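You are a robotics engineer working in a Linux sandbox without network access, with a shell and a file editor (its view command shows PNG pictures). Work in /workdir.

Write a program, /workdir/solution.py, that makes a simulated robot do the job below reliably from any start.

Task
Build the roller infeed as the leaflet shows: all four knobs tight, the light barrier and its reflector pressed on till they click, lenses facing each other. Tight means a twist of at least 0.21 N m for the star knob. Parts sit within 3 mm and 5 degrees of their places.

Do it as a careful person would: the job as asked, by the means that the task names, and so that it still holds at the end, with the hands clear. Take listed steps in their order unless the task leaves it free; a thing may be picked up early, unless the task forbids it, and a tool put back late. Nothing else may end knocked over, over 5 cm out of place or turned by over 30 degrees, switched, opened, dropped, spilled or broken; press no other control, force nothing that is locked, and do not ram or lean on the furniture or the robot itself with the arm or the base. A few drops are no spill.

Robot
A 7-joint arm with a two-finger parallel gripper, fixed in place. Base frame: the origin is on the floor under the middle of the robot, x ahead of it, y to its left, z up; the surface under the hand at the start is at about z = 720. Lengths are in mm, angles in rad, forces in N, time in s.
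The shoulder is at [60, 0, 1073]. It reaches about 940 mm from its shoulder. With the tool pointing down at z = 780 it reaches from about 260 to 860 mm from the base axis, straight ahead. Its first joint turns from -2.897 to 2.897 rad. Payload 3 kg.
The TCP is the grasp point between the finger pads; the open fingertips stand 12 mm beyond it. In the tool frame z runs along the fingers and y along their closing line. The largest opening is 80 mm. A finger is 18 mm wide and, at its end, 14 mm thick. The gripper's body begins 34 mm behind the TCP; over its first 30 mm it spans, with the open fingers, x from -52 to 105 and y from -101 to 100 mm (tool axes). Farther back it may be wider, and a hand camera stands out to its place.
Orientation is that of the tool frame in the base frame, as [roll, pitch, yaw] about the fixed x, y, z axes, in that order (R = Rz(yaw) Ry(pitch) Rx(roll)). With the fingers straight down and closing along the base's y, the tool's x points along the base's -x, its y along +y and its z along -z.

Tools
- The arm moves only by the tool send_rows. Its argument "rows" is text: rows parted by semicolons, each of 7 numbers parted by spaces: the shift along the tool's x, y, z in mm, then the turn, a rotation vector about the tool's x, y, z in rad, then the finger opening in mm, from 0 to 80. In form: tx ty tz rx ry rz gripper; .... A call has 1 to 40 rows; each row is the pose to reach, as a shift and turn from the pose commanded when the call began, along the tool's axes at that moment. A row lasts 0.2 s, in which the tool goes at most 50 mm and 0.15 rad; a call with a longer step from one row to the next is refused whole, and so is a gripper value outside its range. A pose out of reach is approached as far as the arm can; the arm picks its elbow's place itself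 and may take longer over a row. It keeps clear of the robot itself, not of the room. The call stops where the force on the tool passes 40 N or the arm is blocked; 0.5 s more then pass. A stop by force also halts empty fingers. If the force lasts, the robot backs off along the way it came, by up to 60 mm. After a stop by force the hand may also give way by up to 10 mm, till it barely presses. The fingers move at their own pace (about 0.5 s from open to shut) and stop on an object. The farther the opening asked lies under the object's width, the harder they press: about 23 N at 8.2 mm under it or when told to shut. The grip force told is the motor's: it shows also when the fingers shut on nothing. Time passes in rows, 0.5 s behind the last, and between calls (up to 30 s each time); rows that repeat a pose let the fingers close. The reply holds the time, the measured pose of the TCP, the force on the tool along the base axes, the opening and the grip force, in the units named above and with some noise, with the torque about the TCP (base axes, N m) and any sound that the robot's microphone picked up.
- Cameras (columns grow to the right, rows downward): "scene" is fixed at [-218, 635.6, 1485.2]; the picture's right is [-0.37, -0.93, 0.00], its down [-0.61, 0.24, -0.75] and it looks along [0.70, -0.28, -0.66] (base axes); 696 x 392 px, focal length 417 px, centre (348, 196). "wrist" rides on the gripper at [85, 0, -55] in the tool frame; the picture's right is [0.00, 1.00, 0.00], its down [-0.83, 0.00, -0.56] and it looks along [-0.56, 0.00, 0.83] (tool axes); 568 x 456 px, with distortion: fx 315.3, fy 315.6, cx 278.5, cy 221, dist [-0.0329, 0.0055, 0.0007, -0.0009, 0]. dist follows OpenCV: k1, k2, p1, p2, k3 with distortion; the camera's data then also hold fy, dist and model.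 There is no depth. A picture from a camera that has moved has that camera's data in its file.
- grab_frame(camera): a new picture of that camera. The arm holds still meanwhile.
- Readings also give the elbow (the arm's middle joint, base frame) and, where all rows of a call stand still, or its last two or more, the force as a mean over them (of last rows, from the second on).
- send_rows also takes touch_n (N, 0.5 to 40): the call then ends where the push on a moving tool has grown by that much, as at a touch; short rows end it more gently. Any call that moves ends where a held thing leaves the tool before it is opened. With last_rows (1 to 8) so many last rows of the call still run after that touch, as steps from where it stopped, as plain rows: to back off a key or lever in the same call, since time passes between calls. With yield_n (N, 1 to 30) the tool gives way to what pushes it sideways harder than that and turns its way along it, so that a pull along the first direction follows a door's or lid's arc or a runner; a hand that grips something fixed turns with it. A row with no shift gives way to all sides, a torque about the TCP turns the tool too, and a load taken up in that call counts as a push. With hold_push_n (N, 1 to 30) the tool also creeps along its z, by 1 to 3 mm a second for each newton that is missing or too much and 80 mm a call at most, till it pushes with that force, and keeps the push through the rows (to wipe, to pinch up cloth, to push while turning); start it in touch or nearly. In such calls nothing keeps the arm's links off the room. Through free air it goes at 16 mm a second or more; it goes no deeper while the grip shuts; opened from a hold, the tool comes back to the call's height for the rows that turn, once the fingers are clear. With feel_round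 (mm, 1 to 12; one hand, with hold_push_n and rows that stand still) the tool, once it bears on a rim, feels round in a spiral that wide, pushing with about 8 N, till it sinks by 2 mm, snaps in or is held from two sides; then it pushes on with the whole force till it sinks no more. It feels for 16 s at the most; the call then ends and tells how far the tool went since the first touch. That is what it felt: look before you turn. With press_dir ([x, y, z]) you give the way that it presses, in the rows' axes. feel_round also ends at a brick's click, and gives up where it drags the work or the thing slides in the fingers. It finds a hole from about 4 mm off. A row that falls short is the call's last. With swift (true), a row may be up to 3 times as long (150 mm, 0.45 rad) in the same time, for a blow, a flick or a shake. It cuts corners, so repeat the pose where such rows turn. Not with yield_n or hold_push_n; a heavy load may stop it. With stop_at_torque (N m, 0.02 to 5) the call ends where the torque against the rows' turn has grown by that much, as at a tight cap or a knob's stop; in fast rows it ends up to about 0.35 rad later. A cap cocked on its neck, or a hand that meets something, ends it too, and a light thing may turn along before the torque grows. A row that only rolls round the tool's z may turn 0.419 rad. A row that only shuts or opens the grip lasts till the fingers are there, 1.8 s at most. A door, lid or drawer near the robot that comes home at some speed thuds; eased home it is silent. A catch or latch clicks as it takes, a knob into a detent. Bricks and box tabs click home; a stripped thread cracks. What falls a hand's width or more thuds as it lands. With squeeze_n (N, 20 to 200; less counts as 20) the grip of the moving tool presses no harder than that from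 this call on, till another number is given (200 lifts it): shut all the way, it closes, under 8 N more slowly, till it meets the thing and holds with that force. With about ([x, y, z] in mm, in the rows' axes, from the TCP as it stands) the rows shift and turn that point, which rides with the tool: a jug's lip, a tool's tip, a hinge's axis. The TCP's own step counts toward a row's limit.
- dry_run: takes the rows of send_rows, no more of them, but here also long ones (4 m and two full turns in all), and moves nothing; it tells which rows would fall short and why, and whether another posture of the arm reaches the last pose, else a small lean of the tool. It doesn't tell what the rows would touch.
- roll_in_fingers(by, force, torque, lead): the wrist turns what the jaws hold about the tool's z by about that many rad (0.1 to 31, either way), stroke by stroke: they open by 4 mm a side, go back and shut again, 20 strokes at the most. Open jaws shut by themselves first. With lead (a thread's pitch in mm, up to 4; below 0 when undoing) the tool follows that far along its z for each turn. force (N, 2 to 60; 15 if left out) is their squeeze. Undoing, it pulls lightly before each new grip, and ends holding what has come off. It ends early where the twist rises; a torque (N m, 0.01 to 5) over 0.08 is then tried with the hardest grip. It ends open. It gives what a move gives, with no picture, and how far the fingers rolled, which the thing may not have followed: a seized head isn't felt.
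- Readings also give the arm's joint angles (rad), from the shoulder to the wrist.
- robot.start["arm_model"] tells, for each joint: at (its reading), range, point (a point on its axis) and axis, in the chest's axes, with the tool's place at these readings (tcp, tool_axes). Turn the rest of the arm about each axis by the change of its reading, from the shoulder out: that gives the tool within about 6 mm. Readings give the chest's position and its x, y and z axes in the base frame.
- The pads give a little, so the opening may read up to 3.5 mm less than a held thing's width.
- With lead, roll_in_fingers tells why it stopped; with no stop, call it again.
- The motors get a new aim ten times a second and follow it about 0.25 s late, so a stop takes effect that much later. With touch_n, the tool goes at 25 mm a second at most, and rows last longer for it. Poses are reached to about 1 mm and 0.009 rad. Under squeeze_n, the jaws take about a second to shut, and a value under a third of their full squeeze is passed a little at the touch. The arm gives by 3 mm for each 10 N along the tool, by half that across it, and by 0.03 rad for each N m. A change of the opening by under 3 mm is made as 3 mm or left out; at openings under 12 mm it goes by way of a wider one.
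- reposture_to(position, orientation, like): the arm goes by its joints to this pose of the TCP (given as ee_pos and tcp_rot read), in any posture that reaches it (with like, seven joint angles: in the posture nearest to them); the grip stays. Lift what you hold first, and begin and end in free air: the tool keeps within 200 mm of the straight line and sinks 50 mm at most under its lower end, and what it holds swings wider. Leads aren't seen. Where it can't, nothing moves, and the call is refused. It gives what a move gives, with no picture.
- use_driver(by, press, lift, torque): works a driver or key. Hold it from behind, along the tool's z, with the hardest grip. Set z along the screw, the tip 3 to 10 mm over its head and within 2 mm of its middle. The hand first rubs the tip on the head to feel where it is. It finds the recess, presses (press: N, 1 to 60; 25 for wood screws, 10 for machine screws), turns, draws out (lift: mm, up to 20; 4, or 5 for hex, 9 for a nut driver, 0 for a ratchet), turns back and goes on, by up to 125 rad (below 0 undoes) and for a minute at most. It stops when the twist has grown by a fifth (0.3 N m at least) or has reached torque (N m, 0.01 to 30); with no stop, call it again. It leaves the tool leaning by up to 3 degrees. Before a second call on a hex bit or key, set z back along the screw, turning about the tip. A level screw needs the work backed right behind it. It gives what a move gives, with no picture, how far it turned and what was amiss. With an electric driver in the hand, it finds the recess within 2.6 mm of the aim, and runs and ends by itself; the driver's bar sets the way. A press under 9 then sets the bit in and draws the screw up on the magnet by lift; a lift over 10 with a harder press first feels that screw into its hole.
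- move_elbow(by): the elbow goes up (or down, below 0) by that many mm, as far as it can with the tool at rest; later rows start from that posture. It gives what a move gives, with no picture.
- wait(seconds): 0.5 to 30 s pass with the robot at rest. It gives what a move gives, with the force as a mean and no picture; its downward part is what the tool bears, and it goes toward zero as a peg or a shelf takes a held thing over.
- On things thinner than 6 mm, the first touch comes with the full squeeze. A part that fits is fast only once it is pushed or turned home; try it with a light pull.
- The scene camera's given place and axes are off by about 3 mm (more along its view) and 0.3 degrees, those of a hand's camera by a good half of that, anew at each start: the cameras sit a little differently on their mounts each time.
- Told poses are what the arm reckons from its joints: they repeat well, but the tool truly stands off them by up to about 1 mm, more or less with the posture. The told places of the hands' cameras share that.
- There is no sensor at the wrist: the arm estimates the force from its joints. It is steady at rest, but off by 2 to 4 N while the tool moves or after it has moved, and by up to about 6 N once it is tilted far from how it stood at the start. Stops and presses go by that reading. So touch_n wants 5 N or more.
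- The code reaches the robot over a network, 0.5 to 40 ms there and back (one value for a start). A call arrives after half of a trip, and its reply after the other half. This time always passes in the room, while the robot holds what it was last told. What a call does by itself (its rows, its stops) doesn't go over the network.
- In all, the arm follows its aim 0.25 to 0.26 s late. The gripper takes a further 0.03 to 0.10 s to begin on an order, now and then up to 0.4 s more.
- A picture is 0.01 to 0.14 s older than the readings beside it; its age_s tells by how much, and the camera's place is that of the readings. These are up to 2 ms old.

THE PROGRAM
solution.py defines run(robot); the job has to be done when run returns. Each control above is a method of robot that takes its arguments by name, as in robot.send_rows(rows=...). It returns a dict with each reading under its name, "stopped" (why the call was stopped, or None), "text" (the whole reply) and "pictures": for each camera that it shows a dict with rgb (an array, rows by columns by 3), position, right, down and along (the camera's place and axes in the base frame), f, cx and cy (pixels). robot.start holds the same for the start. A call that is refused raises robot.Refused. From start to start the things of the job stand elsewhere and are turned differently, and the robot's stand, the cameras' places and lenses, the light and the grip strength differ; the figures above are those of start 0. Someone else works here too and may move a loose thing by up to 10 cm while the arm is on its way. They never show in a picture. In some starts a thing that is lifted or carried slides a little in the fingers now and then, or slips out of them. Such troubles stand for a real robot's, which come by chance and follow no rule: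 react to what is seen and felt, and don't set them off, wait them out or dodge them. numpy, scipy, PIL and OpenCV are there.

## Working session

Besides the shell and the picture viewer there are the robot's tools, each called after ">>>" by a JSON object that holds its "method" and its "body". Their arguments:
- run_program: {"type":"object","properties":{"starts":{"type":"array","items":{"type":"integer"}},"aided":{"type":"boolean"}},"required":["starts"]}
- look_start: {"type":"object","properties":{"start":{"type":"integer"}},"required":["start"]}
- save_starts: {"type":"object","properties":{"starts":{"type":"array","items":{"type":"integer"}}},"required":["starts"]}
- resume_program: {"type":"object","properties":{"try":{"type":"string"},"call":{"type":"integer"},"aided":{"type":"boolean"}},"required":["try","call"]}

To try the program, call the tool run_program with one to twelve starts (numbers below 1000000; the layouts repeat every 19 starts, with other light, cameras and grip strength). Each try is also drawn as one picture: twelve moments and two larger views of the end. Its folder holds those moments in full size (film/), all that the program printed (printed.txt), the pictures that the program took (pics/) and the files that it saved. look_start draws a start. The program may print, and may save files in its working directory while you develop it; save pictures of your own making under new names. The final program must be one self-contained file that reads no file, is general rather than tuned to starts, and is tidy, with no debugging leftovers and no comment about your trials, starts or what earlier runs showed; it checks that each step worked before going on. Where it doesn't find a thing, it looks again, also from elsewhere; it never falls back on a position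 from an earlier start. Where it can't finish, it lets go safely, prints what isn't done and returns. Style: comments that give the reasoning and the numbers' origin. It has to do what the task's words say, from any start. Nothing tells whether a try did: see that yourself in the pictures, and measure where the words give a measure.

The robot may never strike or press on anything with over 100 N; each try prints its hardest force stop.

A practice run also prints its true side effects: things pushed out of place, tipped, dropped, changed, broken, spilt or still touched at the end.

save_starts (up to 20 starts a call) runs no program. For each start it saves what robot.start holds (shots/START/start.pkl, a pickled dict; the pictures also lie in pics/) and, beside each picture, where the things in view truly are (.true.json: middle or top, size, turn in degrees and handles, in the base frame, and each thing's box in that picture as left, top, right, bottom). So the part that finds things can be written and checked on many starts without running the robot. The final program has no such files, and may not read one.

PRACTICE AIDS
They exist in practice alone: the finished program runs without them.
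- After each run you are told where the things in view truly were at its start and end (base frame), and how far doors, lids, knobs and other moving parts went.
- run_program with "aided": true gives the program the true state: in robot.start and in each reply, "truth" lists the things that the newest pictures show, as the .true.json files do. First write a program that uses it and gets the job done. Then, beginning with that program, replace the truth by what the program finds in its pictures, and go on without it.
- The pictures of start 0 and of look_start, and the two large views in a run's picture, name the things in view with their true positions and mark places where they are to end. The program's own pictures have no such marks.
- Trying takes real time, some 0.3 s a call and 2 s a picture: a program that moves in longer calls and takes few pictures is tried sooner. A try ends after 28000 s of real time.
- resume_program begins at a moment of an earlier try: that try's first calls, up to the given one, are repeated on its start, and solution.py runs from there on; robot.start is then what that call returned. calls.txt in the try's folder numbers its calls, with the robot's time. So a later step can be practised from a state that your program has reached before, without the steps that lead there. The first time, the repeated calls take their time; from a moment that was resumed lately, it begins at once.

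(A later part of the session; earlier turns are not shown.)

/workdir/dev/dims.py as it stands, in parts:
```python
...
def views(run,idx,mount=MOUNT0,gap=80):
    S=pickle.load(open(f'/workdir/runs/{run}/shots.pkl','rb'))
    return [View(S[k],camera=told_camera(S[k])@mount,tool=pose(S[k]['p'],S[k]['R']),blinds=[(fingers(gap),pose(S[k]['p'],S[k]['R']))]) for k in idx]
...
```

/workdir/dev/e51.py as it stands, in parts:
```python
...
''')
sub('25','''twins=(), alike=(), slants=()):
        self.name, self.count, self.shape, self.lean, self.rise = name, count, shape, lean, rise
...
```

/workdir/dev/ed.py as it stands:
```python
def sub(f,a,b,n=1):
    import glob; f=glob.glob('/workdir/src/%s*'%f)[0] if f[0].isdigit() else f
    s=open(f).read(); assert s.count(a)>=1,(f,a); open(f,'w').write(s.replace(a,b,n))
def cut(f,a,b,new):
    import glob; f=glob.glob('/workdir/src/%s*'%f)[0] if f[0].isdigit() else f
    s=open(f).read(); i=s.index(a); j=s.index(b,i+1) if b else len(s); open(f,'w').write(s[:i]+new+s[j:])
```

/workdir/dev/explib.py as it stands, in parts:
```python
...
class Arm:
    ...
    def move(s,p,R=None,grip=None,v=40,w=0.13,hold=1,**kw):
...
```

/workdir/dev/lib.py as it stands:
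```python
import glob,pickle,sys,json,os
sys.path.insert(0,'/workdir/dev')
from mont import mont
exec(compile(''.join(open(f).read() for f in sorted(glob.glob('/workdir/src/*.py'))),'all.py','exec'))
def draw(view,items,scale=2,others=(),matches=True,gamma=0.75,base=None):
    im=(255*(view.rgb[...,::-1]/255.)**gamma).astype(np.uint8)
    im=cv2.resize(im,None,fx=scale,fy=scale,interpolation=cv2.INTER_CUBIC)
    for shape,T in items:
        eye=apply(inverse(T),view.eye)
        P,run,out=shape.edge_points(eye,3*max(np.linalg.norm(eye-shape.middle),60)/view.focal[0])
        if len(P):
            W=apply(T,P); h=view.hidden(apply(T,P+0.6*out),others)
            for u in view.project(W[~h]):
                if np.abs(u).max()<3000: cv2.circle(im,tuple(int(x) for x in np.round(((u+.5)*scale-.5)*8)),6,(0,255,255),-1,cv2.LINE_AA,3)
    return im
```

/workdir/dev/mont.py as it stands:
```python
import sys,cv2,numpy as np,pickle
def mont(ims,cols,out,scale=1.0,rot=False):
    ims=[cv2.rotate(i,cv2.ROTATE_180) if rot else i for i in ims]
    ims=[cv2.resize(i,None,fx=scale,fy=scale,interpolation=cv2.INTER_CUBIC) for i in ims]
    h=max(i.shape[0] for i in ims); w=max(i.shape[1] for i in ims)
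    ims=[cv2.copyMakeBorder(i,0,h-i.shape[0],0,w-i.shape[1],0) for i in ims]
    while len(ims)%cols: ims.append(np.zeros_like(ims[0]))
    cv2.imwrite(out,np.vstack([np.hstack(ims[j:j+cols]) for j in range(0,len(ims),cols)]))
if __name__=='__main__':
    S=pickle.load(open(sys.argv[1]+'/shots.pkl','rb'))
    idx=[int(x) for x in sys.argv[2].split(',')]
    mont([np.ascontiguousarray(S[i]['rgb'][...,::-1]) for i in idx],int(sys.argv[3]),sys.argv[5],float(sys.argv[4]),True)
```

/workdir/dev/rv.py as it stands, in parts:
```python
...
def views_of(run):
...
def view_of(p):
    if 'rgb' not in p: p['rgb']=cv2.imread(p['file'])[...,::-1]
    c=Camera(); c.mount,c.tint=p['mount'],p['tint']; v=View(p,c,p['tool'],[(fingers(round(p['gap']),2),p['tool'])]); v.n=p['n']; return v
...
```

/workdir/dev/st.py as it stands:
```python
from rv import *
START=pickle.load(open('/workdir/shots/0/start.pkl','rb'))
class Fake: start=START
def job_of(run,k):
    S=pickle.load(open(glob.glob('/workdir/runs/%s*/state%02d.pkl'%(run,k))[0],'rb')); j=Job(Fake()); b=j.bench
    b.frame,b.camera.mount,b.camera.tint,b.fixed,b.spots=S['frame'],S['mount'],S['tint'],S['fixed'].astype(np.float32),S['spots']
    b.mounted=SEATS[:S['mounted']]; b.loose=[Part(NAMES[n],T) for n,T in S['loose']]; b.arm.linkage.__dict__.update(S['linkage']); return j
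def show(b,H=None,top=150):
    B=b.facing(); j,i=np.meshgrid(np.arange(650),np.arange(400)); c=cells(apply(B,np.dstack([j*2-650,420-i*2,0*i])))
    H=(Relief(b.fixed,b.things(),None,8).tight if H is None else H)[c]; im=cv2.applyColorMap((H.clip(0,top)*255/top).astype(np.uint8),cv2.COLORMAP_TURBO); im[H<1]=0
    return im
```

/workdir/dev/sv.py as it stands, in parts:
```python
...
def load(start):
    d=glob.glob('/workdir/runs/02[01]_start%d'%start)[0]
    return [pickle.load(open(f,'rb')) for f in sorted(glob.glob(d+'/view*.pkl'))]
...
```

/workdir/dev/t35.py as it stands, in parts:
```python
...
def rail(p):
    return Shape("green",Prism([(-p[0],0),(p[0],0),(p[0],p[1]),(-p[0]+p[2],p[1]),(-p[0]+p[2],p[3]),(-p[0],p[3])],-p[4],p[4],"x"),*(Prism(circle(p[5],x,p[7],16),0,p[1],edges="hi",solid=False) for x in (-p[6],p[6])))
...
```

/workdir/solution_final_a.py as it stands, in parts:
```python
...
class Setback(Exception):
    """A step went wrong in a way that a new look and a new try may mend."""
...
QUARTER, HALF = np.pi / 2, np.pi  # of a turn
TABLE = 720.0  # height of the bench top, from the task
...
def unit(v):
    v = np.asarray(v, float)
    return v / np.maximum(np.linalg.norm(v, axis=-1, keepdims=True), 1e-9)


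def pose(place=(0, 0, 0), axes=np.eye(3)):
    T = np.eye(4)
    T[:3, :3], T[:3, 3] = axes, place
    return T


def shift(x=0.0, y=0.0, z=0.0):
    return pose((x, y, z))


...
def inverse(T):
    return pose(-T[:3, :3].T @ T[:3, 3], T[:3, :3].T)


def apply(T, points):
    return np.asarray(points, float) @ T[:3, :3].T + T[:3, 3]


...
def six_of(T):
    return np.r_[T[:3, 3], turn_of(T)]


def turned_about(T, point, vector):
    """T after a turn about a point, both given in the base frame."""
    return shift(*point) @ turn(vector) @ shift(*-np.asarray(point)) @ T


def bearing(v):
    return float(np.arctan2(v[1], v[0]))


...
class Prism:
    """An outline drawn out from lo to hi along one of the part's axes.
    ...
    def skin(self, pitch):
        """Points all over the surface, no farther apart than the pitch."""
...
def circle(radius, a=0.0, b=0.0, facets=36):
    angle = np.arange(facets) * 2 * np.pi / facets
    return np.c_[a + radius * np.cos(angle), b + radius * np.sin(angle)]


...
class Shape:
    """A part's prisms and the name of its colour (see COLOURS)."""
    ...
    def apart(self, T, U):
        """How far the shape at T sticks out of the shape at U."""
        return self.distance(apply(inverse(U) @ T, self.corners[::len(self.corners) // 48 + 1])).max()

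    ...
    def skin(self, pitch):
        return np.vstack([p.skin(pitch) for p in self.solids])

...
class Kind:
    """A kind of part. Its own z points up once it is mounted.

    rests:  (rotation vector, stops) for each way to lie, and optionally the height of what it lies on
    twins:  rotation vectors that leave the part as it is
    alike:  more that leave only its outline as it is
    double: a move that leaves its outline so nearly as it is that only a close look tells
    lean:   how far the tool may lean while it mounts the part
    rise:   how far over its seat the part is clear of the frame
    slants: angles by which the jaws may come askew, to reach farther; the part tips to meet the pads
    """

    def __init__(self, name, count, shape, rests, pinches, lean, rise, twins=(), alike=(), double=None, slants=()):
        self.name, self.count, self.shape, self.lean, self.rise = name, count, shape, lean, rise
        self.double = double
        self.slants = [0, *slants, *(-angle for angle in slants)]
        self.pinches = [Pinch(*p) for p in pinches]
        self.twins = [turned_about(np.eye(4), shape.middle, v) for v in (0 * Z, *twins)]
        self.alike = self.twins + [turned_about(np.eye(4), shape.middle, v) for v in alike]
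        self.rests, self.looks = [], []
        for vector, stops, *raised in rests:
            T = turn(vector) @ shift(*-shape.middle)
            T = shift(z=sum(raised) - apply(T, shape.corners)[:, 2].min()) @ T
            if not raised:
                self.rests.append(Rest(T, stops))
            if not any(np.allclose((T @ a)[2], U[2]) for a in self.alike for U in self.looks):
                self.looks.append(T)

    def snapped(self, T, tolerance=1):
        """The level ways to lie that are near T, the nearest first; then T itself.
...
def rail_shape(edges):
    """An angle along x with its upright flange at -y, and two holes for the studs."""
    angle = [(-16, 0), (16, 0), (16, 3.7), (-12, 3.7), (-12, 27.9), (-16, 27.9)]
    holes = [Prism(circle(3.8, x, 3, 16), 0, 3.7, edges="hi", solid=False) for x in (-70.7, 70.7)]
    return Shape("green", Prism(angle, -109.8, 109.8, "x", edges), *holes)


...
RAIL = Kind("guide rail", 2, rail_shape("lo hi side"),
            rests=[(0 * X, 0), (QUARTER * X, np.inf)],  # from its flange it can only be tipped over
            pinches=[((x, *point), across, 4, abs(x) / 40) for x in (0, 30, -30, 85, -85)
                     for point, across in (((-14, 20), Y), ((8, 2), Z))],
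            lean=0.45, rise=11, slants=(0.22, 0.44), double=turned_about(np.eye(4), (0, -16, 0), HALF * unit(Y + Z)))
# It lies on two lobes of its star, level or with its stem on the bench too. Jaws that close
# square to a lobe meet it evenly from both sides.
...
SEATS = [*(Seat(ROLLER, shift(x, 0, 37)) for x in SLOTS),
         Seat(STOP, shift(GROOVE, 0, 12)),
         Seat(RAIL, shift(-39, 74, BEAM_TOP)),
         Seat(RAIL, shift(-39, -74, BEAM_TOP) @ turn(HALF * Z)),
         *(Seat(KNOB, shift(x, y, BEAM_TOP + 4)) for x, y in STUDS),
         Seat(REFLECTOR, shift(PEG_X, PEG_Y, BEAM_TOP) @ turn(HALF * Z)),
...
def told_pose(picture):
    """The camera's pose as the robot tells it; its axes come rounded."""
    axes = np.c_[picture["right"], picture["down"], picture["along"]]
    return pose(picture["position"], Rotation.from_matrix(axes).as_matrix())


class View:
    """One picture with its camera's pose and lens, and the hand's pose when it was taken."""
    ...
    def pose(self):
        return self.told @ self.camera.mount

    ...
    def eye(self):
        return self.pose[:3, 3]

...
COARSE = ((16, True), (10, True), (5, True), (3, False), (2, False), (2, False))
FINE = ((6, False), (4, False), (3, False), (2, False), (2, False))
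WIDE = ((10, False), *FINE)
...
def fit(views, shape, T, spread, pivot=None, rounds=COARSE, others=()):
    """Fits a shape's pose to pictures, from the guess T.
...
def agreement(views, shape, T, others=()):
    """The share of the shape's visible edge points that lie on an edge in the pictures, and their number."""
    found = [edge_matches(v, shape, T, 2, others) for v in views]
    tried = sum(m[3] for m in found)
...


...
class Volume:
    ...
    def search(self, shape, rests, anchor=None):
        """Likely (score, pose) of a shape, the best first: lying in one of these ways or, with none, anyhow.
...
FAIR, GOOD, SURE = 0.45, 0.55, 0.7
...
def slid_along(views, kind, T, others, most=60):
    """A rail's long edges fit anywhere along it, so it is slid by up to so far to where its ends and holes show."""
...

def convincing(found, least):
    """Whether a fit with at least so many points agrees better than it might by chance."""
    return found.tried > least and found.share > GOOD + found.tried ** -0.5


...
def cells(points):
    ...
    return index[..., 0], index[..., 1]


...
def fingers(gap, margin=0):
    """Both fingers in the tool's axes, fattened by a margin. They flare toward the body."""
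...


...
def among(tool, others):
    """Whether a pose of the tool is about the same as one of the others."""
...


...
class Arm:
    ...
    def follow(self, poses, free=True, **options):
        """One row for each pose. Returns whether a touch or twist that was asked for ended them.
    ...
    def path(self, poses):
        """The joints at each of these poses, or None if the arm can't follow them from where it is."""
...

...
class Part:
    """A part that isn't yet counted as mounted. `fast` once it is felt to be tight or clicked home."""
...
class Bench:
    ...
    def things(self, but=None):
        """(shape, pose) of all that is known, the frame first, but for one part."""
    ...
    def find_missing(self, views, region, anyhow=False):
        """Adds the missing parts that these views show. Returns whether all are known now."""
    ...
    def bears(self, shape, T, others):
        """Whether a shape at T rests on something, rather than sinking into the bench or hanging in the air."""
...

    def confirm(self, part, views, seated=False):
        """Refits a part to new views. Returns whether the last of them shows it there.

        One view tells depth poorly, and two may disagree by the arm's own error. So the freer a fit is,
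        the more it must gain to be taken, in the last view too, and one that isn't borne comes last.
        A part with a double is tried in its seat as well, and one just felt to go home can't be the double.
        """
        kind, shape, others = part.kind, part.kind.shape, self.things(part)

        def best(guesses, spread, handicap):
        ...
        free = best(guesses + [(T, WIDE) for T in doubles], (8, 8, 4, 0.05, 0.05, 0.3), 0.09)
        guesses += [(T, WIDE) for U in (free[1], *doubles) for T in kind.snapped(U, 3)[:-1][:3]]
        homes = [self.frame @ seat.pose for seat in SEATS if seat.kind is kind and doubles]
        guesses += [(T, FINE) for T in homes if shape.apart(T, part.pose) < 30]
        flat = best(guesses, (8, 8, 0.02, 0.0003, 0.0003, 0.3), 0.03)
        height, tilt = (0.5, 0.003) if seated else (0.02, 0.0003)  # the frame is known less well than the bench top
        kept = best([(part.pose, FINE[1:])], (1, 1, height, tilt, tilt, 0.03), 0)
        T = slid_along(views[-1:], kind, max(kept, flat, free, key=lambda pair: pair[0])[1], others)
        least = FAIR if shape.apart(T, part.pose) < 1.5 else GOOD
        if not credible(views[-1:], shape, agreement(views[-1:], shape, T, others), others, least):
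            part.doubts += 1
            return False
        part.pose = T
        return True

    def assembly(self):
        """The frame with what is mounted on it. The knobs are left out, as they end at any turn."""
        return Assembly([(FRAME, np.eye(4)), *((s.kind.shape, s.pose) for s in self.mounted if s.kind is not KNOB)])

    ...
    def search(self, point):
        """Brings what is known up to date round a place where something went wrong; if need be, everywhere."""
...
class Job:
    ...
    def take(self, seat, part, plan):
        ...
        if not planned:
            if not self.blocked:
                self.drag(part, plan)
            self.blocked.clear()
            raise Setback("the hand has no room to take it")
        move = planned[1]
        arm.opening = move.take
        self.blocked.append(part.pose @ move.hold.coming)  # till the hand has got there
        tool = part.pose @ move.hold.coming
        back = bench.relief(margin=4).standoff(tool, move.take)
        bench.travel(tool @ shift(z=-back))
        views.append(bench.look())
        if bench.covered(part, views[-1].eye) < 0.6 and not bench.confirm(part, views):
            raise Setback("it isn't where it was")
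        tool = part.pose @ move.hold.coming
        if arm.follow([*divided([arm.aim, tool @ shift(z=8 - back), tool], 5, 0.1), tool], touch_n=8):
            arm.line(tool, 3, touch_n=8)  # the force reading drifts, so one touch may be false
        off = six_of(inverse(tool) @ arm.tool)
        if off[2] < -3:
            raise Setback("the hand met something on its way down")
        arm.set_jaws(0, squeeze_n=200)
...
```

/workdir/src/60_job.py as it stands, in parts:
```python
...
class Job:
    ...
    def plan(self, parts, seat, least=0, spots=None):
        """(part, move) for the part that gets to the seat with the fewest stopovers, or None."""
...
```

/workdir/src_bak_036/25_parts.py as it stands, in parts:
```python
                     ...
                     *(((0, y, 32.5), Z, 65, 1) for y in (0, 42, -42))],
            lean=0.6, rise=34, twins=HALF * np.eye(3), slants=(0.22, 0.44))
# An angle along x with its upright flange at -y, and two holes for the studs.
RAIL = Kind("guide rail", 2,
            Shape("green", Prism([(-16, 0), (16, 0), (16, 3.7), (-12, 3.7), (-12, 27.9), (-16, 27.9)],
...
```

```bash
cd /workdir/dev; head -20 sv.py; cat > t83.py <<'EOF'
from st import *
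import json
np.set_printoptions(suppress=True,precision=2,linewidth=200)
j=job_of('058_start1003',8); b=j.bench
S=pickle.load(open('/workdir/runs/058_start1003/state08.pkl','rb'))
d='/workdir/runs/055_start1003'
fs=sorted(glob.glob(d+'/pics/*_wrist.png'),key=lambda f:int(os.path.basename(f).split('_')[0]))
g=[l.split() for l in open(d+'/calls.txt') if 'grab' in l]
fs=fs[-(len(g)-1):]; g=g[-len(fs):]; F={int(c[0]):f for f,c in zip(fs,g)}
def V(n,gap=80):
    p=json.load(open(F[n][:-3]+'json')); p['rgb']=cv2.imread(F[n])[...,::-1]
    tool=told_pose(p)@inverse(S['camera']); v=View(p,b.camera,tool,[(fingers(gap,2),tool)]); v.n=n; return v
if __name__=='__main__':
    b.loose=[p for p in b.loose if p.kind is not RAIL]
    vs=[V(n) for n in (246,248,251)]
    print(b.find_missing(vs,(shift(259,358,720),(480,480,72)))); part=b.loose[-1]
    def say(t): print(t,part.middle,part.pose[2,:3],np.degrees(bearing(part.pose[:3,0])))
    say('found')
    a=[V(253)]; print(b.confirm(part,a)); say(253)
    r=j.plan([part],SEATS[8]); m=r[1]; print(six_of(m.hold.coming),(part.pose@m.hold.coming)[:3,3],m.seated)
    a+=[V(255,20)]; print(b.confirm(part,a)); say(255); print((part.pose@m.hold.coming)[:3,3], agreement(a[-1:],RAIL.shape,part.pose,b.things(part))[1:])
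    th=b.things(); mont([draw(v,th,1.3,th) for v in a],2,'/workdir/v/a.png')
    pts=apply(part.pose,RAIL.shape.skin(6)); print('fixed under it',b.fixed[cells(pts)].max())
EOF
python t83.py
```

```text
from lib import *
np.set_printoptions(suppress=True,precision=2,linewidth=200)
def load(start):
    d=glob.glob('/workdir/runs/02[01]_start%d'%start)[0]
    return [pickle.load(open(f,'rb')) for f in sorted(glob.glob(d+'/view*.pkl'))]
NAMES={k.name:k for k in KINDS}
def truth_pose(t):
    c=np.array(t['centre'],float); y=np.radians(t['yaw']); n=t['name']
    if n=='roller': return shift(*c)@turn(Z*y)
    if n in('roller frame','guide rail','end stop'): return shift(c[0],c[1],TABLE)@turn(Z*y)
    if n=='star knob': y-=np.pi/2
    return shift(*c)@turn(Z*y)@turn(X*np.pi/2)@shift(0,0,-20.8)
def all_truth(P):
    out=[]
    for p in P:
        for t in p['truth']:
            if not any(u['name']==t['name'] and np.linalg.norm(np.subtract(u['centre'],t['centre']))<10 for u in out): out.append(t)
    return out
if __name__=='__main__':
    P=load(int(sys.argv[1])); idx=eval(sys.argv[2])
True
found [260.75 357.94 733.95] [-0.  0.  1.] -81.03086850270084
True
253 [260.59 358.47 733.95] [-0.  0.  1.] -81.09968866303886
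[  0.   -14.    20.     3.14   0.     0.  ] [246.76 356.3  740.  ] True
True
255 [260.33 358.31 733.96] [-0.  0.  1.] -81.1375795438825
[246.49 356.15 740.01] (np.float64(0.8021052631578948), 475)
fixed under it 0.0
```

```bash
cd /workdir/dev; cat > t84.py <<'EOF'
from t83 import *
b.loose=[p for p in b.loose if p.kind is not RAIL]
b.find_missing([V(n) for n in (246,248,251)],(shift(259,358,720),(480,480,72))); part=b.loose[-1]; T0=part.pose
others=b.things(part); E=rail_shape("lo hi")
for vs in ([V(253)],[V(253),V(255,20)],[V(270)],[V(280)],[V(280),V(282,20)],[V(297)],[V(307)],[V(324)],[V(n) for n in (290,293,295)],[V(n) for n in (300,302,305)]):
    out=[]
    for name,G in (('true',T0),('double',T0@RAIL.double)):
        for sp,gs in (((8,8,4,.05,.05,.3),[G]),((8,8,.02,.0003,.0003,.3),RAIL.snapped(G,3)[:1])):
            f=fit(vs,RAIL.shape,gs[0],sp,rounds=WIDE,others=others); l=agreement(vs[-1:],RAIL.shape,f.pose,others); e=agreement(vs,E,f.pose,others)
            out.append('%s %.2f/%.2f e %.2f(%d) b%d'%(name,f.share,l.share,e.share,e.tried,b.bears(RAIL.shape,f.pose,others)))
    part.pose=T0; ok=b.confirm(part,vs)
    print([v.n for v in vs],' | '.join(out),ok,part.pose[2,:3])
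EOF
python t84.py
```

```text
[253] true 0.88/0.88 e 0.71(42) b0 | true 0.80/0.80 e 1.00(41) b1 | double 0.94/0.94 e 0.91(47) b0 | double 0.56/0.56 e 0.91(22) b1 True [-0.  0.  1.]
[253, 255] true 0.79/0.79 e 0.98(85) b1 | true 0.79/0.81 e 0.98(84) b1 | double 0.52/0.66 e 0.60(86) b1 | double 0.59/0.61 e 0.72(79) b1 True [-0.  0.  1.]
[270] true 0.83/0.83 e 0.61(62) b0 | true 0.83/0.83 e 1.00(40) b1 | double 0.85/0.85 e 0.76(45) b0 | double 0.54/0.54 e 0.83(23) b1 True [-0.  0.  1.]
[280] true 0.87/0.87 e 0.53(55) b0 | true 0.77/0.77 e 0.98(41) b1 | double 0.87/0.87 e 0.78(46) b0 | double 0.53/0.53 e 0.86(22) b1 True [-0.  0.  1.]
[280, 282] true 0.87/0.92 e 0.94(69) b0 | true 0.84/0.94 e 0.99(87) b1 | double 0.70/0.84 e 0.62(81) b0 | double 0.63/0.75 e 0.86(50) b1 True [-0.  0.  1.]
[297] true 0.87/0.87 e 0.64(61) b0 | true 0.80/0.80 e 0.98(41) b1 | double 0.68/0.68 e 0.59(41) b0 | double 0.30/0.30 e 0.57(23) b1 True [-0.  0.  1.]
[307] true 0.83/0.83 e 0.61(62) b0 | true 0.83/0.83 e 1.00(40) b1 | double 0.73/0.73 e 0.53(43) b0 | double 0.38/0.38 e 0.57(23) b1 True [-0.  0.  1.]
[324] true 0.85/0.85 e 1.00(40) b1 | true 0.80/0.80 e 1.00(42) b1 | double 0.69/0.69 e 0.53(43) b0 | double 0.35/0.35 e 0.91(22) b1 True [-0.  0.  1.]
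[290, 293, 295] true 0.97/0.99 e 0.94(125) b1 | true 0.95/0.99 e 0.94(123) b1 | double 0.81/0.81 e 0.57(121) b0 | double 0.50/0.25 e 0.69(116) b1 True [-0.  0.  1.]
[300, 302, 305] true 0.93/0.87 e 1.00(113) b1 | true 0.91/0.86 e 1.00(113) b1 | double 0.72/0.74 e 0.53(94) b0 | double 0.38/0.47 e 0.71(89) b1 True [-0.  0.  1.]
```

```bash
cd /workdir/dev; cat > t85.py <<'EOF'
import glob,re,numpy as np
# second confirm of a take (two views): how far did it move the part, and what followed?
n=0
for f in sorted(glob.glob('/workdir/runs/04[5-9]*/log.txt')+glob.glob('/workdir/runs/05*/log.txt')):
    L=open(f).read().split('\n')
    for i,l in enumerate(L):
        m=re.search(r'confirm \[(.*?)@.*\[v(\d+) v(\d+)\]\] -> True.*moved \[(.*?)\] (.*)',l)
        if m and 'travel' in L[i-1] and 'touch_n' in L[i+1]:
            n+=1; x=np.array(m[4].split(),float)
            if np.linalg.norm(x[:3])>6 or np.linalg.norm(x[3:])>0.1: print(f.split('/')[3],m[3],m[1],x,m[5],'|',[w.split('gap')[1][:6] for w in L[i+1:i+4] if 'gap' in w])
print(n)
EOF
python t85.py; cat > t86.py <<'EOF'
from st import *
# every look at a rail in the logs: scores of the believed pose and its double, by all edges and by ends and holes
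import re
E=rail_shape("lo hi"); R=[]
for d in sorted(glob.glob('/workdir/runs/04[679]_*')+glob.glob('/workdir/runs/05[048]_*')):
    run=os.path.basename(d)
    if not os.path.exists(d+'/state07.pkl'): continue
    A=views_of(run); j=job_of(run,7); b=j.bench
    for l in open(d+'/log.txt'):
        m=re.search(r'confirm \[guide rail@\[(.*?)\] \[(.*?)\]( True| False)?\] -> (\w+).*truth off \[(.*?)\] yaw (\S+) tilt (\S+)',l)
        if not m: continue
        ns=[int(x[1:]) for x in m[2].split()]
        if not all(k in A for k in ns): continue
        R.append((run,ns,np.array(m[1].split(),float),m[3],m[4],np.array(m[5].split(),float),float(m[6]),float(m[7])))
pickle.dump(R,open('/tmp/rails.pkl','wb')); print(len(R),collections.Counter((len(r[1]),r[3],r[4],r[7]) for r in R))
EOF
python t86.py
```

```text
046_start125 197 guide rail [-7.07  0.2   2.86 -0.03 -0.   -0.  ] truth off [ 5.  -5.3  2.8] yaw 142.0 tilt 0 | [' 19.8 ', ' 3.7 q', ' 3.7 q']
049_start140 244 guide rail [-2.873e+01  1.700e-01  1.000e-02 -0.000e+00  0.000e+00  0.000e+00] truth off [ 7.3  1.3 -0. ] yaw 11.0 tilt 0 | [' 19.8 ', ' 3.8 q', ' 3.8 q']
054_start161 144 roller [-0.26  1.02 -0.81  0.   -0.12  0.  ] truth off [-0.1  0.7 -0.8] yaw -40.0 tilt 0 | [' 36.3 ', ' 30.4 ', ' 29.4 ']
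1161
305 Counter({(1, None, 'True', 0.0): 174, (2, None, 'True', 0.0): 101, (1, ' True', 'True', 0.0): 18, (3, None, 'True', 0.0): 11, (2, None, 'False', 0.0): 1})
```

```bash
cd /workdir; cat dev/lib.py | head -20; cat > /tmp/e.py <<'EOF'
from ed import *
cut('50','''    def confirm(self, part, views, seated=False):
''','''        least = FAIR if shape.apart''','''    def refit(self, kind, T, views, others, seated):
        """(merit, pose) of a part that is thought to be at T.

        One view tells depth poorly, and two may disagree by the arm's own error. So the freer a fit is,
        the more it must gain to be taken, in the last view too, and one that isn't borne comes last.
        """
        shape = kind.shape

        def best(guesses, spread, handicap):
            fits = [fit(views, shape, U, spread, rounds=rounds, others=others) for U, rounds in guesses]
            return max((((f.share + agreement(views[-1:], shape, f.pose, others).share) / 2 - handicap
                         - 0.2 * (not self.bears(shape, f.pose, others)), f.pose) for f in fits),
                       key=lambda pair: pair[0])

        guesses = [(T, WIDE), (T, COARSE)]
        free = best(guesses, (8, 8, 4, 0.05, 0.05, 0.3), 0.09)
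        guesses += [(U, WIDE) for U in kind.snapped(free[1], 3)[:-1][:3]]
        flat = best(guesses, (8, 8, 0.02, 0.0003, 0.0003, 0.3), 0.03)
        height, tilt = (0.5, 0.003) if seated else (0.02, 0.0003)  # the frame is known less well than the bench top
        kept = best([(T, FINE[1:])], (1, 1, height, tilt, tilt, 0.03), 0)
        merit, T = max(kept, flat, free, key=lambda pair: pair[0])
        return merit, slid_along(views[-1:], kind, T, others)

    def confirm(self, part, views, seated=False):
        """Refits a part to new views. Returns whether the last of them shows it there.

        A rail's long edges fit nearly as well with its legs swapped. So unless it was just felt to go
        home, it is tried that way too, and in a seat that is near, and its ends and holes help to decide.
        """
        kind, shape, others = part.kind, part.kind.shape, self.things(part)
        merit, T = self.refit(kind, part.pose, views, others, seated)
        if kind is RAIL and not seated:
            homes = [self.frame @ seat.pose for seat in SEATS if seat.kind is RAIL]
            guesses = [RAIL.snapped(part.pose @ SWAPPED_LEGS, 3)[0], *(U for U in homes if shape.apart(U, T) < 30)]
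            ranked = [(merit + 0.03, T), *(self.refit(RAIL, U, views, others, False) for U in guesses)]
            T = max(ranked, key=lambda pair: pair[0] + ends_agree(views, pair[1], others) / 2)[1]
''')
sub('35','''def convincing(found, least):''','''def ends_agree(views, T, others):
    """The share of a rail's ends and holes that lie on edges. A few points tell little, so it starts from a half."""
    found = agreement(views, rail_shape("lo hi"), T, others)
    return (found.share * found.tried + 5) / (found.tried + 10)


def convincing(found, least):''')
sub('25','''    double: a move that leaves its outline so nearly as it is that only a close look tells
''','')
sub('25','''alike=(), double=None, slants=()):''','''alike=(), slants=()):''')
sub('25','''        self.double = double
''','')
sub('25','''slants=(0.22, 0.44), double=turned_about(np.eye(4), (0, -16, 0), HALF * unit(Y + Z)))
''','''slants=(0.22, 0.44))
SWAPPED_LEGS = turned_about(np.eye(4), (0, -16, 0), HALF * unit(Y + Z))  # the rail's flange where its base was
''')
sub('60','''        tool = part.pose @ move.hold.coming
        if arm.follow([*divided''','''        tool = part.pose @ move.hold.coming
        if not among(tool, self.blocked[-1:]):  # the way there hasn't been checked for room
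            self.blocked.pop()
            raise Setback("it doesn't lie as it seemed to")
        if arm.follow([*divided''')
EOF
cd dev; PYTHONPATH=.:$PYTHONPATH python /tmp/e.py; grep -n "double" ../src/*.py; awk 'length>120' ../src/*.py
cat > t87.py <<'EOF'
from st import *
import types,sys,time
old=types.ModuleType('old'); exec(open('/workdir/solution_final_a.py').read(),old.__dict__)
R=pickle.load(open('/tmp/rails.pkl','rb')); half=int(sys.argv[1]); cnt=collections.Counter(); cur=None; tm=collections.Counter()
OLDRAIL=types.SimpleNamespace()
src=open('/workdir/solution_final_a.py').read(); i=src.index('    def confirm(self'); code='class O(Bench):\n'+src[i:src.index('    def assembly(self')]
exec(code,globals()); RAIL.double=SWAPPED_LEGS
for run,ns,mid,seated,ok,off,yaw,tilt in R[half::4]:
    if seated==' True' or ok!='True': continue
    if run!=cur: A=views_of(run); b=job_of(run,7).bench; cur=run
    p=A[ns[-1]]; b.frame=p['frame']; b.mounted=SEATS[:p['mounted']]; b.loose=[]
    for nm,T in p['loose']:
        q=Part(NAMES[nm],T); q.pose=T; b.loose.append(q)
    rails=[q for q in b.loose if q.kind is RAIL]
    part=min(rails,key=lambda q:np.linalg.norm(q.middle-mid)); T0=part.pose; true=mid-off; vs=[view_of(A[k]) for k in ns]
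    for case in ('as is','double','slid','borne'):
        for ver,f in (('old',O.confirm),('new',Bench.confirm)):
            part.pose={'double':RAIL.snapped(T0@SWAPPED_LEGS,3)[0],'slid':T0@shift(20)}.get(case,T0)
            if case=='borne': b.bears=lambda shape,T,o: apply(T,shape.corners)[:,2].min()>TABLE-2
            t=time.time(); r=f(b,part,vs); tm[ver]+=time.time()-t; b.__dict__.pop('bears',None)
            e=np.linalg.norm(part.middle-true); res='lost' if not r else 'flipped' if part.pose[2,2]<0.9 else 'off' if e>4 else 'ok'
            cnt[case,ver,res]+=1
            if res!='ok' and case in('as is','borne'): print(run,ns,case,ver,res,'%.1f'%e,flush=True)
for k in sorted(cnt): print(k,cnt[k])
print(tm)
EOF
(python t87.py 0 > /tmp/a0.txt 2>&1 &) ; timeout 560 python t87.py 1 > /tmp/a1.txt 2>&1; sleep 5; cat /tmp/a0.txt /tmp/a1.txt
```

```text
import glob,pickle,sys,json,os
sys.path.insert(0,'/workdir/dev')
from mont import mont
exec(compile(''.join(open(f).read() for f in sorted(glob.glob('/workdir/src/*.py'))),'all.py','exec'))
def draw(view,items,scale=2,others=(),matches=True,gamma=0.75,base=None):
    im=(255*(view.rgb[...,::-1]/255.)**gamma).astype(np.uint8)
    im=cv2.resize(im,None,fx=scale,fy=scale,interpolation=cv2.INTER_CUBIC)
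    for shape,T in items:
        eye=apply(inverse(T),view.eye)
        P,run,out=shape.edge_points(eye,3*max(np.linalg.norm(eye-shape.middle),60)/view.focal[0])
        if len(P):
            W=apply(T,P); h=view.hidden(apply(T,P+0.6*out),others)
            for u in view.project(W[~h]):
                if np.abs(u).max()<3000: cv2.circle(im,tuple(int(x) for x in np.round(((u+.5)*scale-.5)*8)),6,(0,255,255),-1,cv2.LINE_AA,3)
    return im
050_start152 [204] as is new flipped 23.4
050_start152 [204] borne new flipped 23.4
046_start123 [257] as is old flipped 19.9
046_start123 [257] borne old flipped 19.9
```

```bash
sleep 120; cat /tmp/a0.txt /tmp/a1.txt; pgrep -af t87
```

```text
050_start152 [204] as is new flipped 23.4
050_start152 [204] borne new flipped 23.4
046_start123 [257] as is old flipped 19.9
046_start123 [257] borne old flipped 19.9
```

```bash
cd /workdir/dev; cat > t88.py <<'EOF'
from st import *
import sys
run,ns=sys.argv[1],eval(sys.argv[2]); A=views_of(run); b=job_of(run,7).bench
R=[r for r in pickle.load(open('/tmp/rails.pkl','rb')) if r[0]==run and r[1]==ns]; mid=R[0][2]; print(R)
p=A[ns[-1]]; b.frame=p['frame']; b.mounted=SEATS[:p['mounted']]; b.loose=[]
for nm,T in p['loose']:
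    q=Part(NAMES[nm],T); q.pose=T; b.loose.append(q)
part=min((q for q in b.loose if q.kind is RAIL),key=lambda q:np.linalg.norm(q.middle-mid)); T0=part.pose; vs=[view_of(A[k]) for k in ns]; o=b.things(part); ims=[]
for G in (T0,RAIL.snapped(T0@SWAPPED_LEGS,3)[0]):
    m,T=b.refit(RAIL,G,vs,o,False); print('%.2f'%m,'%.2f'%ends_agree(vs,T,o),agreement(vs,rail_shape('lo hi'),T,o)[1:],apply(T,RAIL.shape.middle),T[2,:3],six_of(inverse(G)@T)); ims.append(draw(vs[-1],[(RAIL.shape,T)],1.6,o))
mont(ims,2,'/workdir/v/a.png')
EOF
python t88.py 050_start152 "[204]"; cat /tmp/a0.txt
```

```text
[('050_start152', [204], array([599.1, 474.4, 779.9]), None, 'True', array([ 0.1, -0.6, -0.1]), -45.0, 0.0)]
0.83 0.71 (np.float64(0.7916666666666666), 24) [599.12 474.43 779.94] [-0.  0.  1.] [ 0.48  1.01 -0.   -0.   -0.    0.  ]
0.85 0.76 (np.float64(0.8947368421052632), 19) [611.21 460.16 793.4 ] [-0.01  1.    0.03] [-19.1   11.03   1.45  -0.03   0.    -0.01]
050_start152 [204] as is new flipped 23.4
050_start152 [204] borne new flipped 23.4
```

View /workdir/v/a.png

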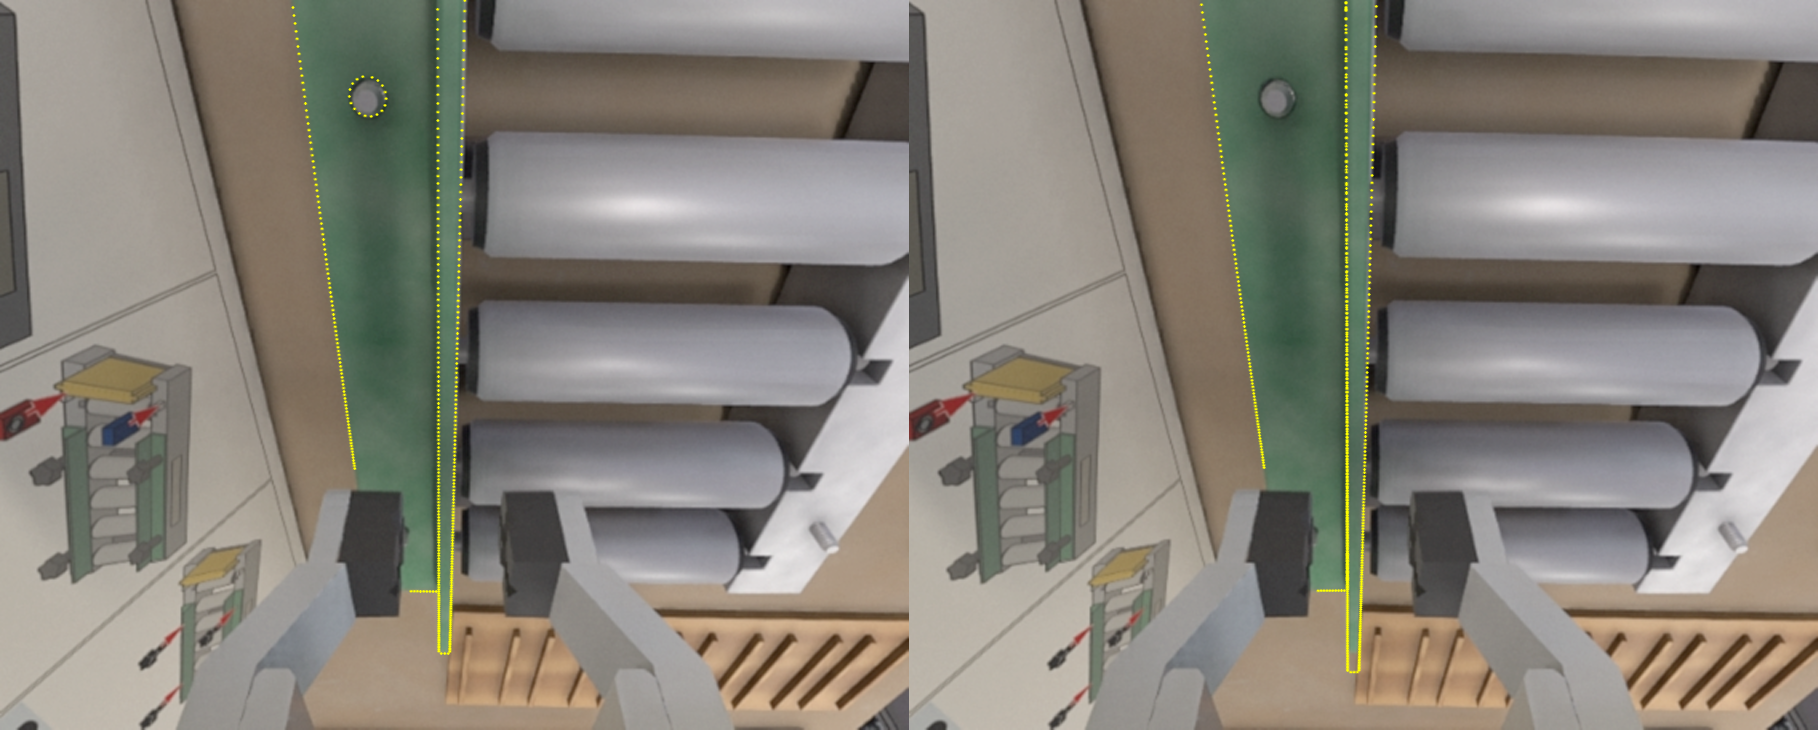

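```bash
cd /workdir/dev; cat /tmp/a0.txt; pkill -f t87.py; cat > t89.py <<'EOF'
from st import *
import sys,time
R=pickle.load(open('/tmp/rails.pkl','rb')); half=int(sys.argv[1]); cur=None; out=[]
H=Shape('green',Prism([(-16, 0), (16, 0), (16, 3.7), (-12, 3.7), (-12, 27.9), (-16, 27.9)],-109.8,109.8,'x',''),*[Prism(circle(3.8,x,3,16),0,3.7,edges='hi',solid=False) for x in (-70.7,70.7)])
for run,ns,mid,seated,ok,off,yaw,tilt in R[half::2]:
    if ok!='True': continue
    if run!=cur: A=views_of(run); b=job_of(run,7).bench; cur=run
    p=A[ns[-1]]; b.frame=p['frame']; b.mounted=SEATS[:p['mounted']]; b.loose=[]
    for nm,T in p['loose']:
        q=Part(NAMES[nm],T); q.pose=T; b.loose.append(q)
    part=min((q for q in b.loose if q.kind is RAIL),key=lambda q:np.linalg.norm(q.middle-mid)); T0=part.pose; true=mid-off; vs=[view_of(A[k]) for k in ns]; o=b.things(part); row=[run,ns]
    for G in (T0,RAIL.snapped(T0@SWAPPED_LEGS,3)[0]):
        b.bears=lambda shape,T,o: apply(T,shape.corners)[:,2].min()>TABLE-2   # the worst case: anything is borne
        m,T=b.refit(RAIL,G,vs,o,False); e=agreement(vs,rail_shape('lo hi'),T,o); h=agreement(vs,H,T,o)
        row.append((m,e.share,e.tried,h.share,h.tried,np.linalg.norm(apply(T,RAIL.shape.middle)-true),T[2,2],T[2,3]))
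    out.append(row); pickle.dump(out,open('/tmp/sc%d.pkl'%half,'wb'))
    for k in ns: A[k].pop('rgb',None)
EOF
(timeout 550 python t89.py 0 > /tmp/a0.txt 2>&1 &) ; timeout 550 python t89.py 1 > /tmp/a1.txt 2>&1; sleep 10; cat /tmp/a0.txt /tmp/a1.txt
```

```text
050_start152 [204] as is new flipped 23.4
050_start152 [204] borne new flipped 23.4
```

```bash
cd /workdir/dev; cat > t90.py <<'EOF'
import pickle,numpy as np
R=pickle.load(open('/tmp/sc0.pkl','rb'))+pickle.load(open('/tmp/sc1.pkl','rb')); print(len(R))
G=[r for r in R if r[2][5]<4 and r[2][6]>.9 and r[3][6]<.5]; print(len(G),'with one right and one swapped candidate; others:',[(r[0],r[1],round(r[2][5],1),round(r[2][6],1),round(r[3][6],1)) for r in R if r not in G])
a=np.array([r[2] for r in G]); d=np.array([r[3] for r in G])
def ends(x): return (x[:,1]*x[:,2]+5)/(x[:,2]+10)
def holes(x): return x[:,3]*x[:,4]
def hs(x): return x[:,3]*x[:,4]/(x[:,4]+5)
print('hole points true',np.percentile(holes(a),[0,2,10,50]),'swapped',np.percentile(holes(d),[50,90,98,100]))
for name,f in (('merit',lambda x:x[:,0]),('ends/2',lambda x:x[:,0]+ends(x)/2),('ends',lambda x:x[:,0]+ends(x)),('holes/4',lambda x:x[:,0]+hs(x)/4),('holes/2',lambda x:x[:,0]+hs(x)/2),('both',lambda x:x[:,0]+ends(x)/2+hs(x)/2)):
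    m=f(a)-f(d); print(name,np.sort(m)[:8].round(2),np.median(m).round(2))
m=a[:,0]+hs(a)/2-d[:,0]-hs(d)/2
for k in np.argsort(m)[:6]: print(G[k][:2],a[k].round(2),d[k].round(2))
EOF
python t90.py
```

```text
304
299 with one right and one swapped candidate; others: [('047_start136', [167], np.float64(15.8), np.float64(0.1), np.float64(1.0)), ('050_start156', [193], np.float64(18.3), np.float64(0.1), np.float64(1.0)), ('050_start149', [66], np.float64(23.7), np.float64(-0.1), np.float64(1.0)), ('050_start150', [195], np.float64(18.9), np.float64(0.1), np.float64(1.0)), ('050_start152', [207], np.float64(17.5), np.float64(-0.2), np.float64(1.0))]
hole points true [ 0.  3.  9. 20.] swapped [ 2.   13.   27.04 30.  ]
merit [-0.07 -0.03 -0.02 -0.01 -0.    0.02  0.02  0.02] 0.22
ends/2 [-0.11 -0.08 -0.05 -0.01 -0.    0.01  0.02  0.02] 0.37
ends [-0.23 -0.1  -0.09 -0.08 -0.05  0.    0.01  0.01] 0.51
holes/4 [-0.13 -0.1  -0.05 -0.02 -0.01  0.    0.01  0.02] 0.38
holes/2 [-0.22 -0.18 -0.07 -0.07 -0.07 -0.04 -0.02 -0.02] 0.53
both [-0.34 -0.2  -0.15 -0.1  -0.08 -0.07 -0.05 -0.05] 0.64
['046_start128', [223]] [8.3000e-01 7.2000e-01 2.5000e+01 5.0000e-01 1.4000e+01 3.4600e+00
 1.0000e+00 7.6498e+02] [8.1000e-01 9.8000e-01 5.6000e+01 1.0000e+00 2.6000e+01 1.8440e+01
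 5.0000e-02 7.9116e+02]
['050_start153', [194]] [8.000e-01 7.600e-01 4.600e+01 5.300e-01 1.700e+01 2.620e+00 1.000e+00
 7.683e+02] [8.7000e-01 8.6000e-01 2.2000e+01 1.0000e+00 9.0000e+00 2.0960e+01
 4.0000e-02 7.9155e+02]
['050_start150', [191]] [  0.95   1.    13.     1.     2.     2.16   1.   765.81] [8.3000e-01 9.0000e-01 2.1000e+01 1.0000e+00 1.0000e+01 1.9320e+01
 3.0000e-02 7.9231e+02]
['050_start151', [188]] [  0.82   0.93  45.     0.82  17.     1.23   1.   765.93] [8.5000e-01 9.2000e-01 2.5000e+01 1.0000e+00 1.3000e+01 1.9790e+01
 5.0000e-02 7.9022e+02]
['054_start160', [207]] [8.9000e-01 7.2000e-01 2.5000e+01 6.9000e-01 1.6000e+01 7.1000e-01
 1.0000e+00 7.6592e+02] [8.1000e-01 8.9000e-01 5.3000e+01 1.0000e+00 2.3000e+01 2.0950e+01
 4.0000e-02 7.9188e+02]
['049_start140', [239]] [9.7000e-01 8.7000e-01 3.8000e+01 5.4000e-01 1.3000e+01 1.5700e+00
 1.0000e+00 7.6581e+02] [7.8000e-01 9.5000e-01 5.6000e+01 1.0000e+00 3.0000e+01 2.4500e+00
 0.0000e+00 7.8178e+02]
```

```bash
cd /workdir; md5sum solution.py solution_final_a.py; wc solution.py; python -m py_compile solution.py && echo ok; grep -n -i -E "open\(|pickle|\.json|truth|imwrite|np\.load|np\.save|debug|trial|start [0-9]" solution.py | head -20
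```

```text
b1742857be36de81786b2f75dc2b39f6  solution.py
b1742857be36de81786b2f75dc2b39f6  solution_final_a.py
  2304  15176 118378 solution.py
ok
```

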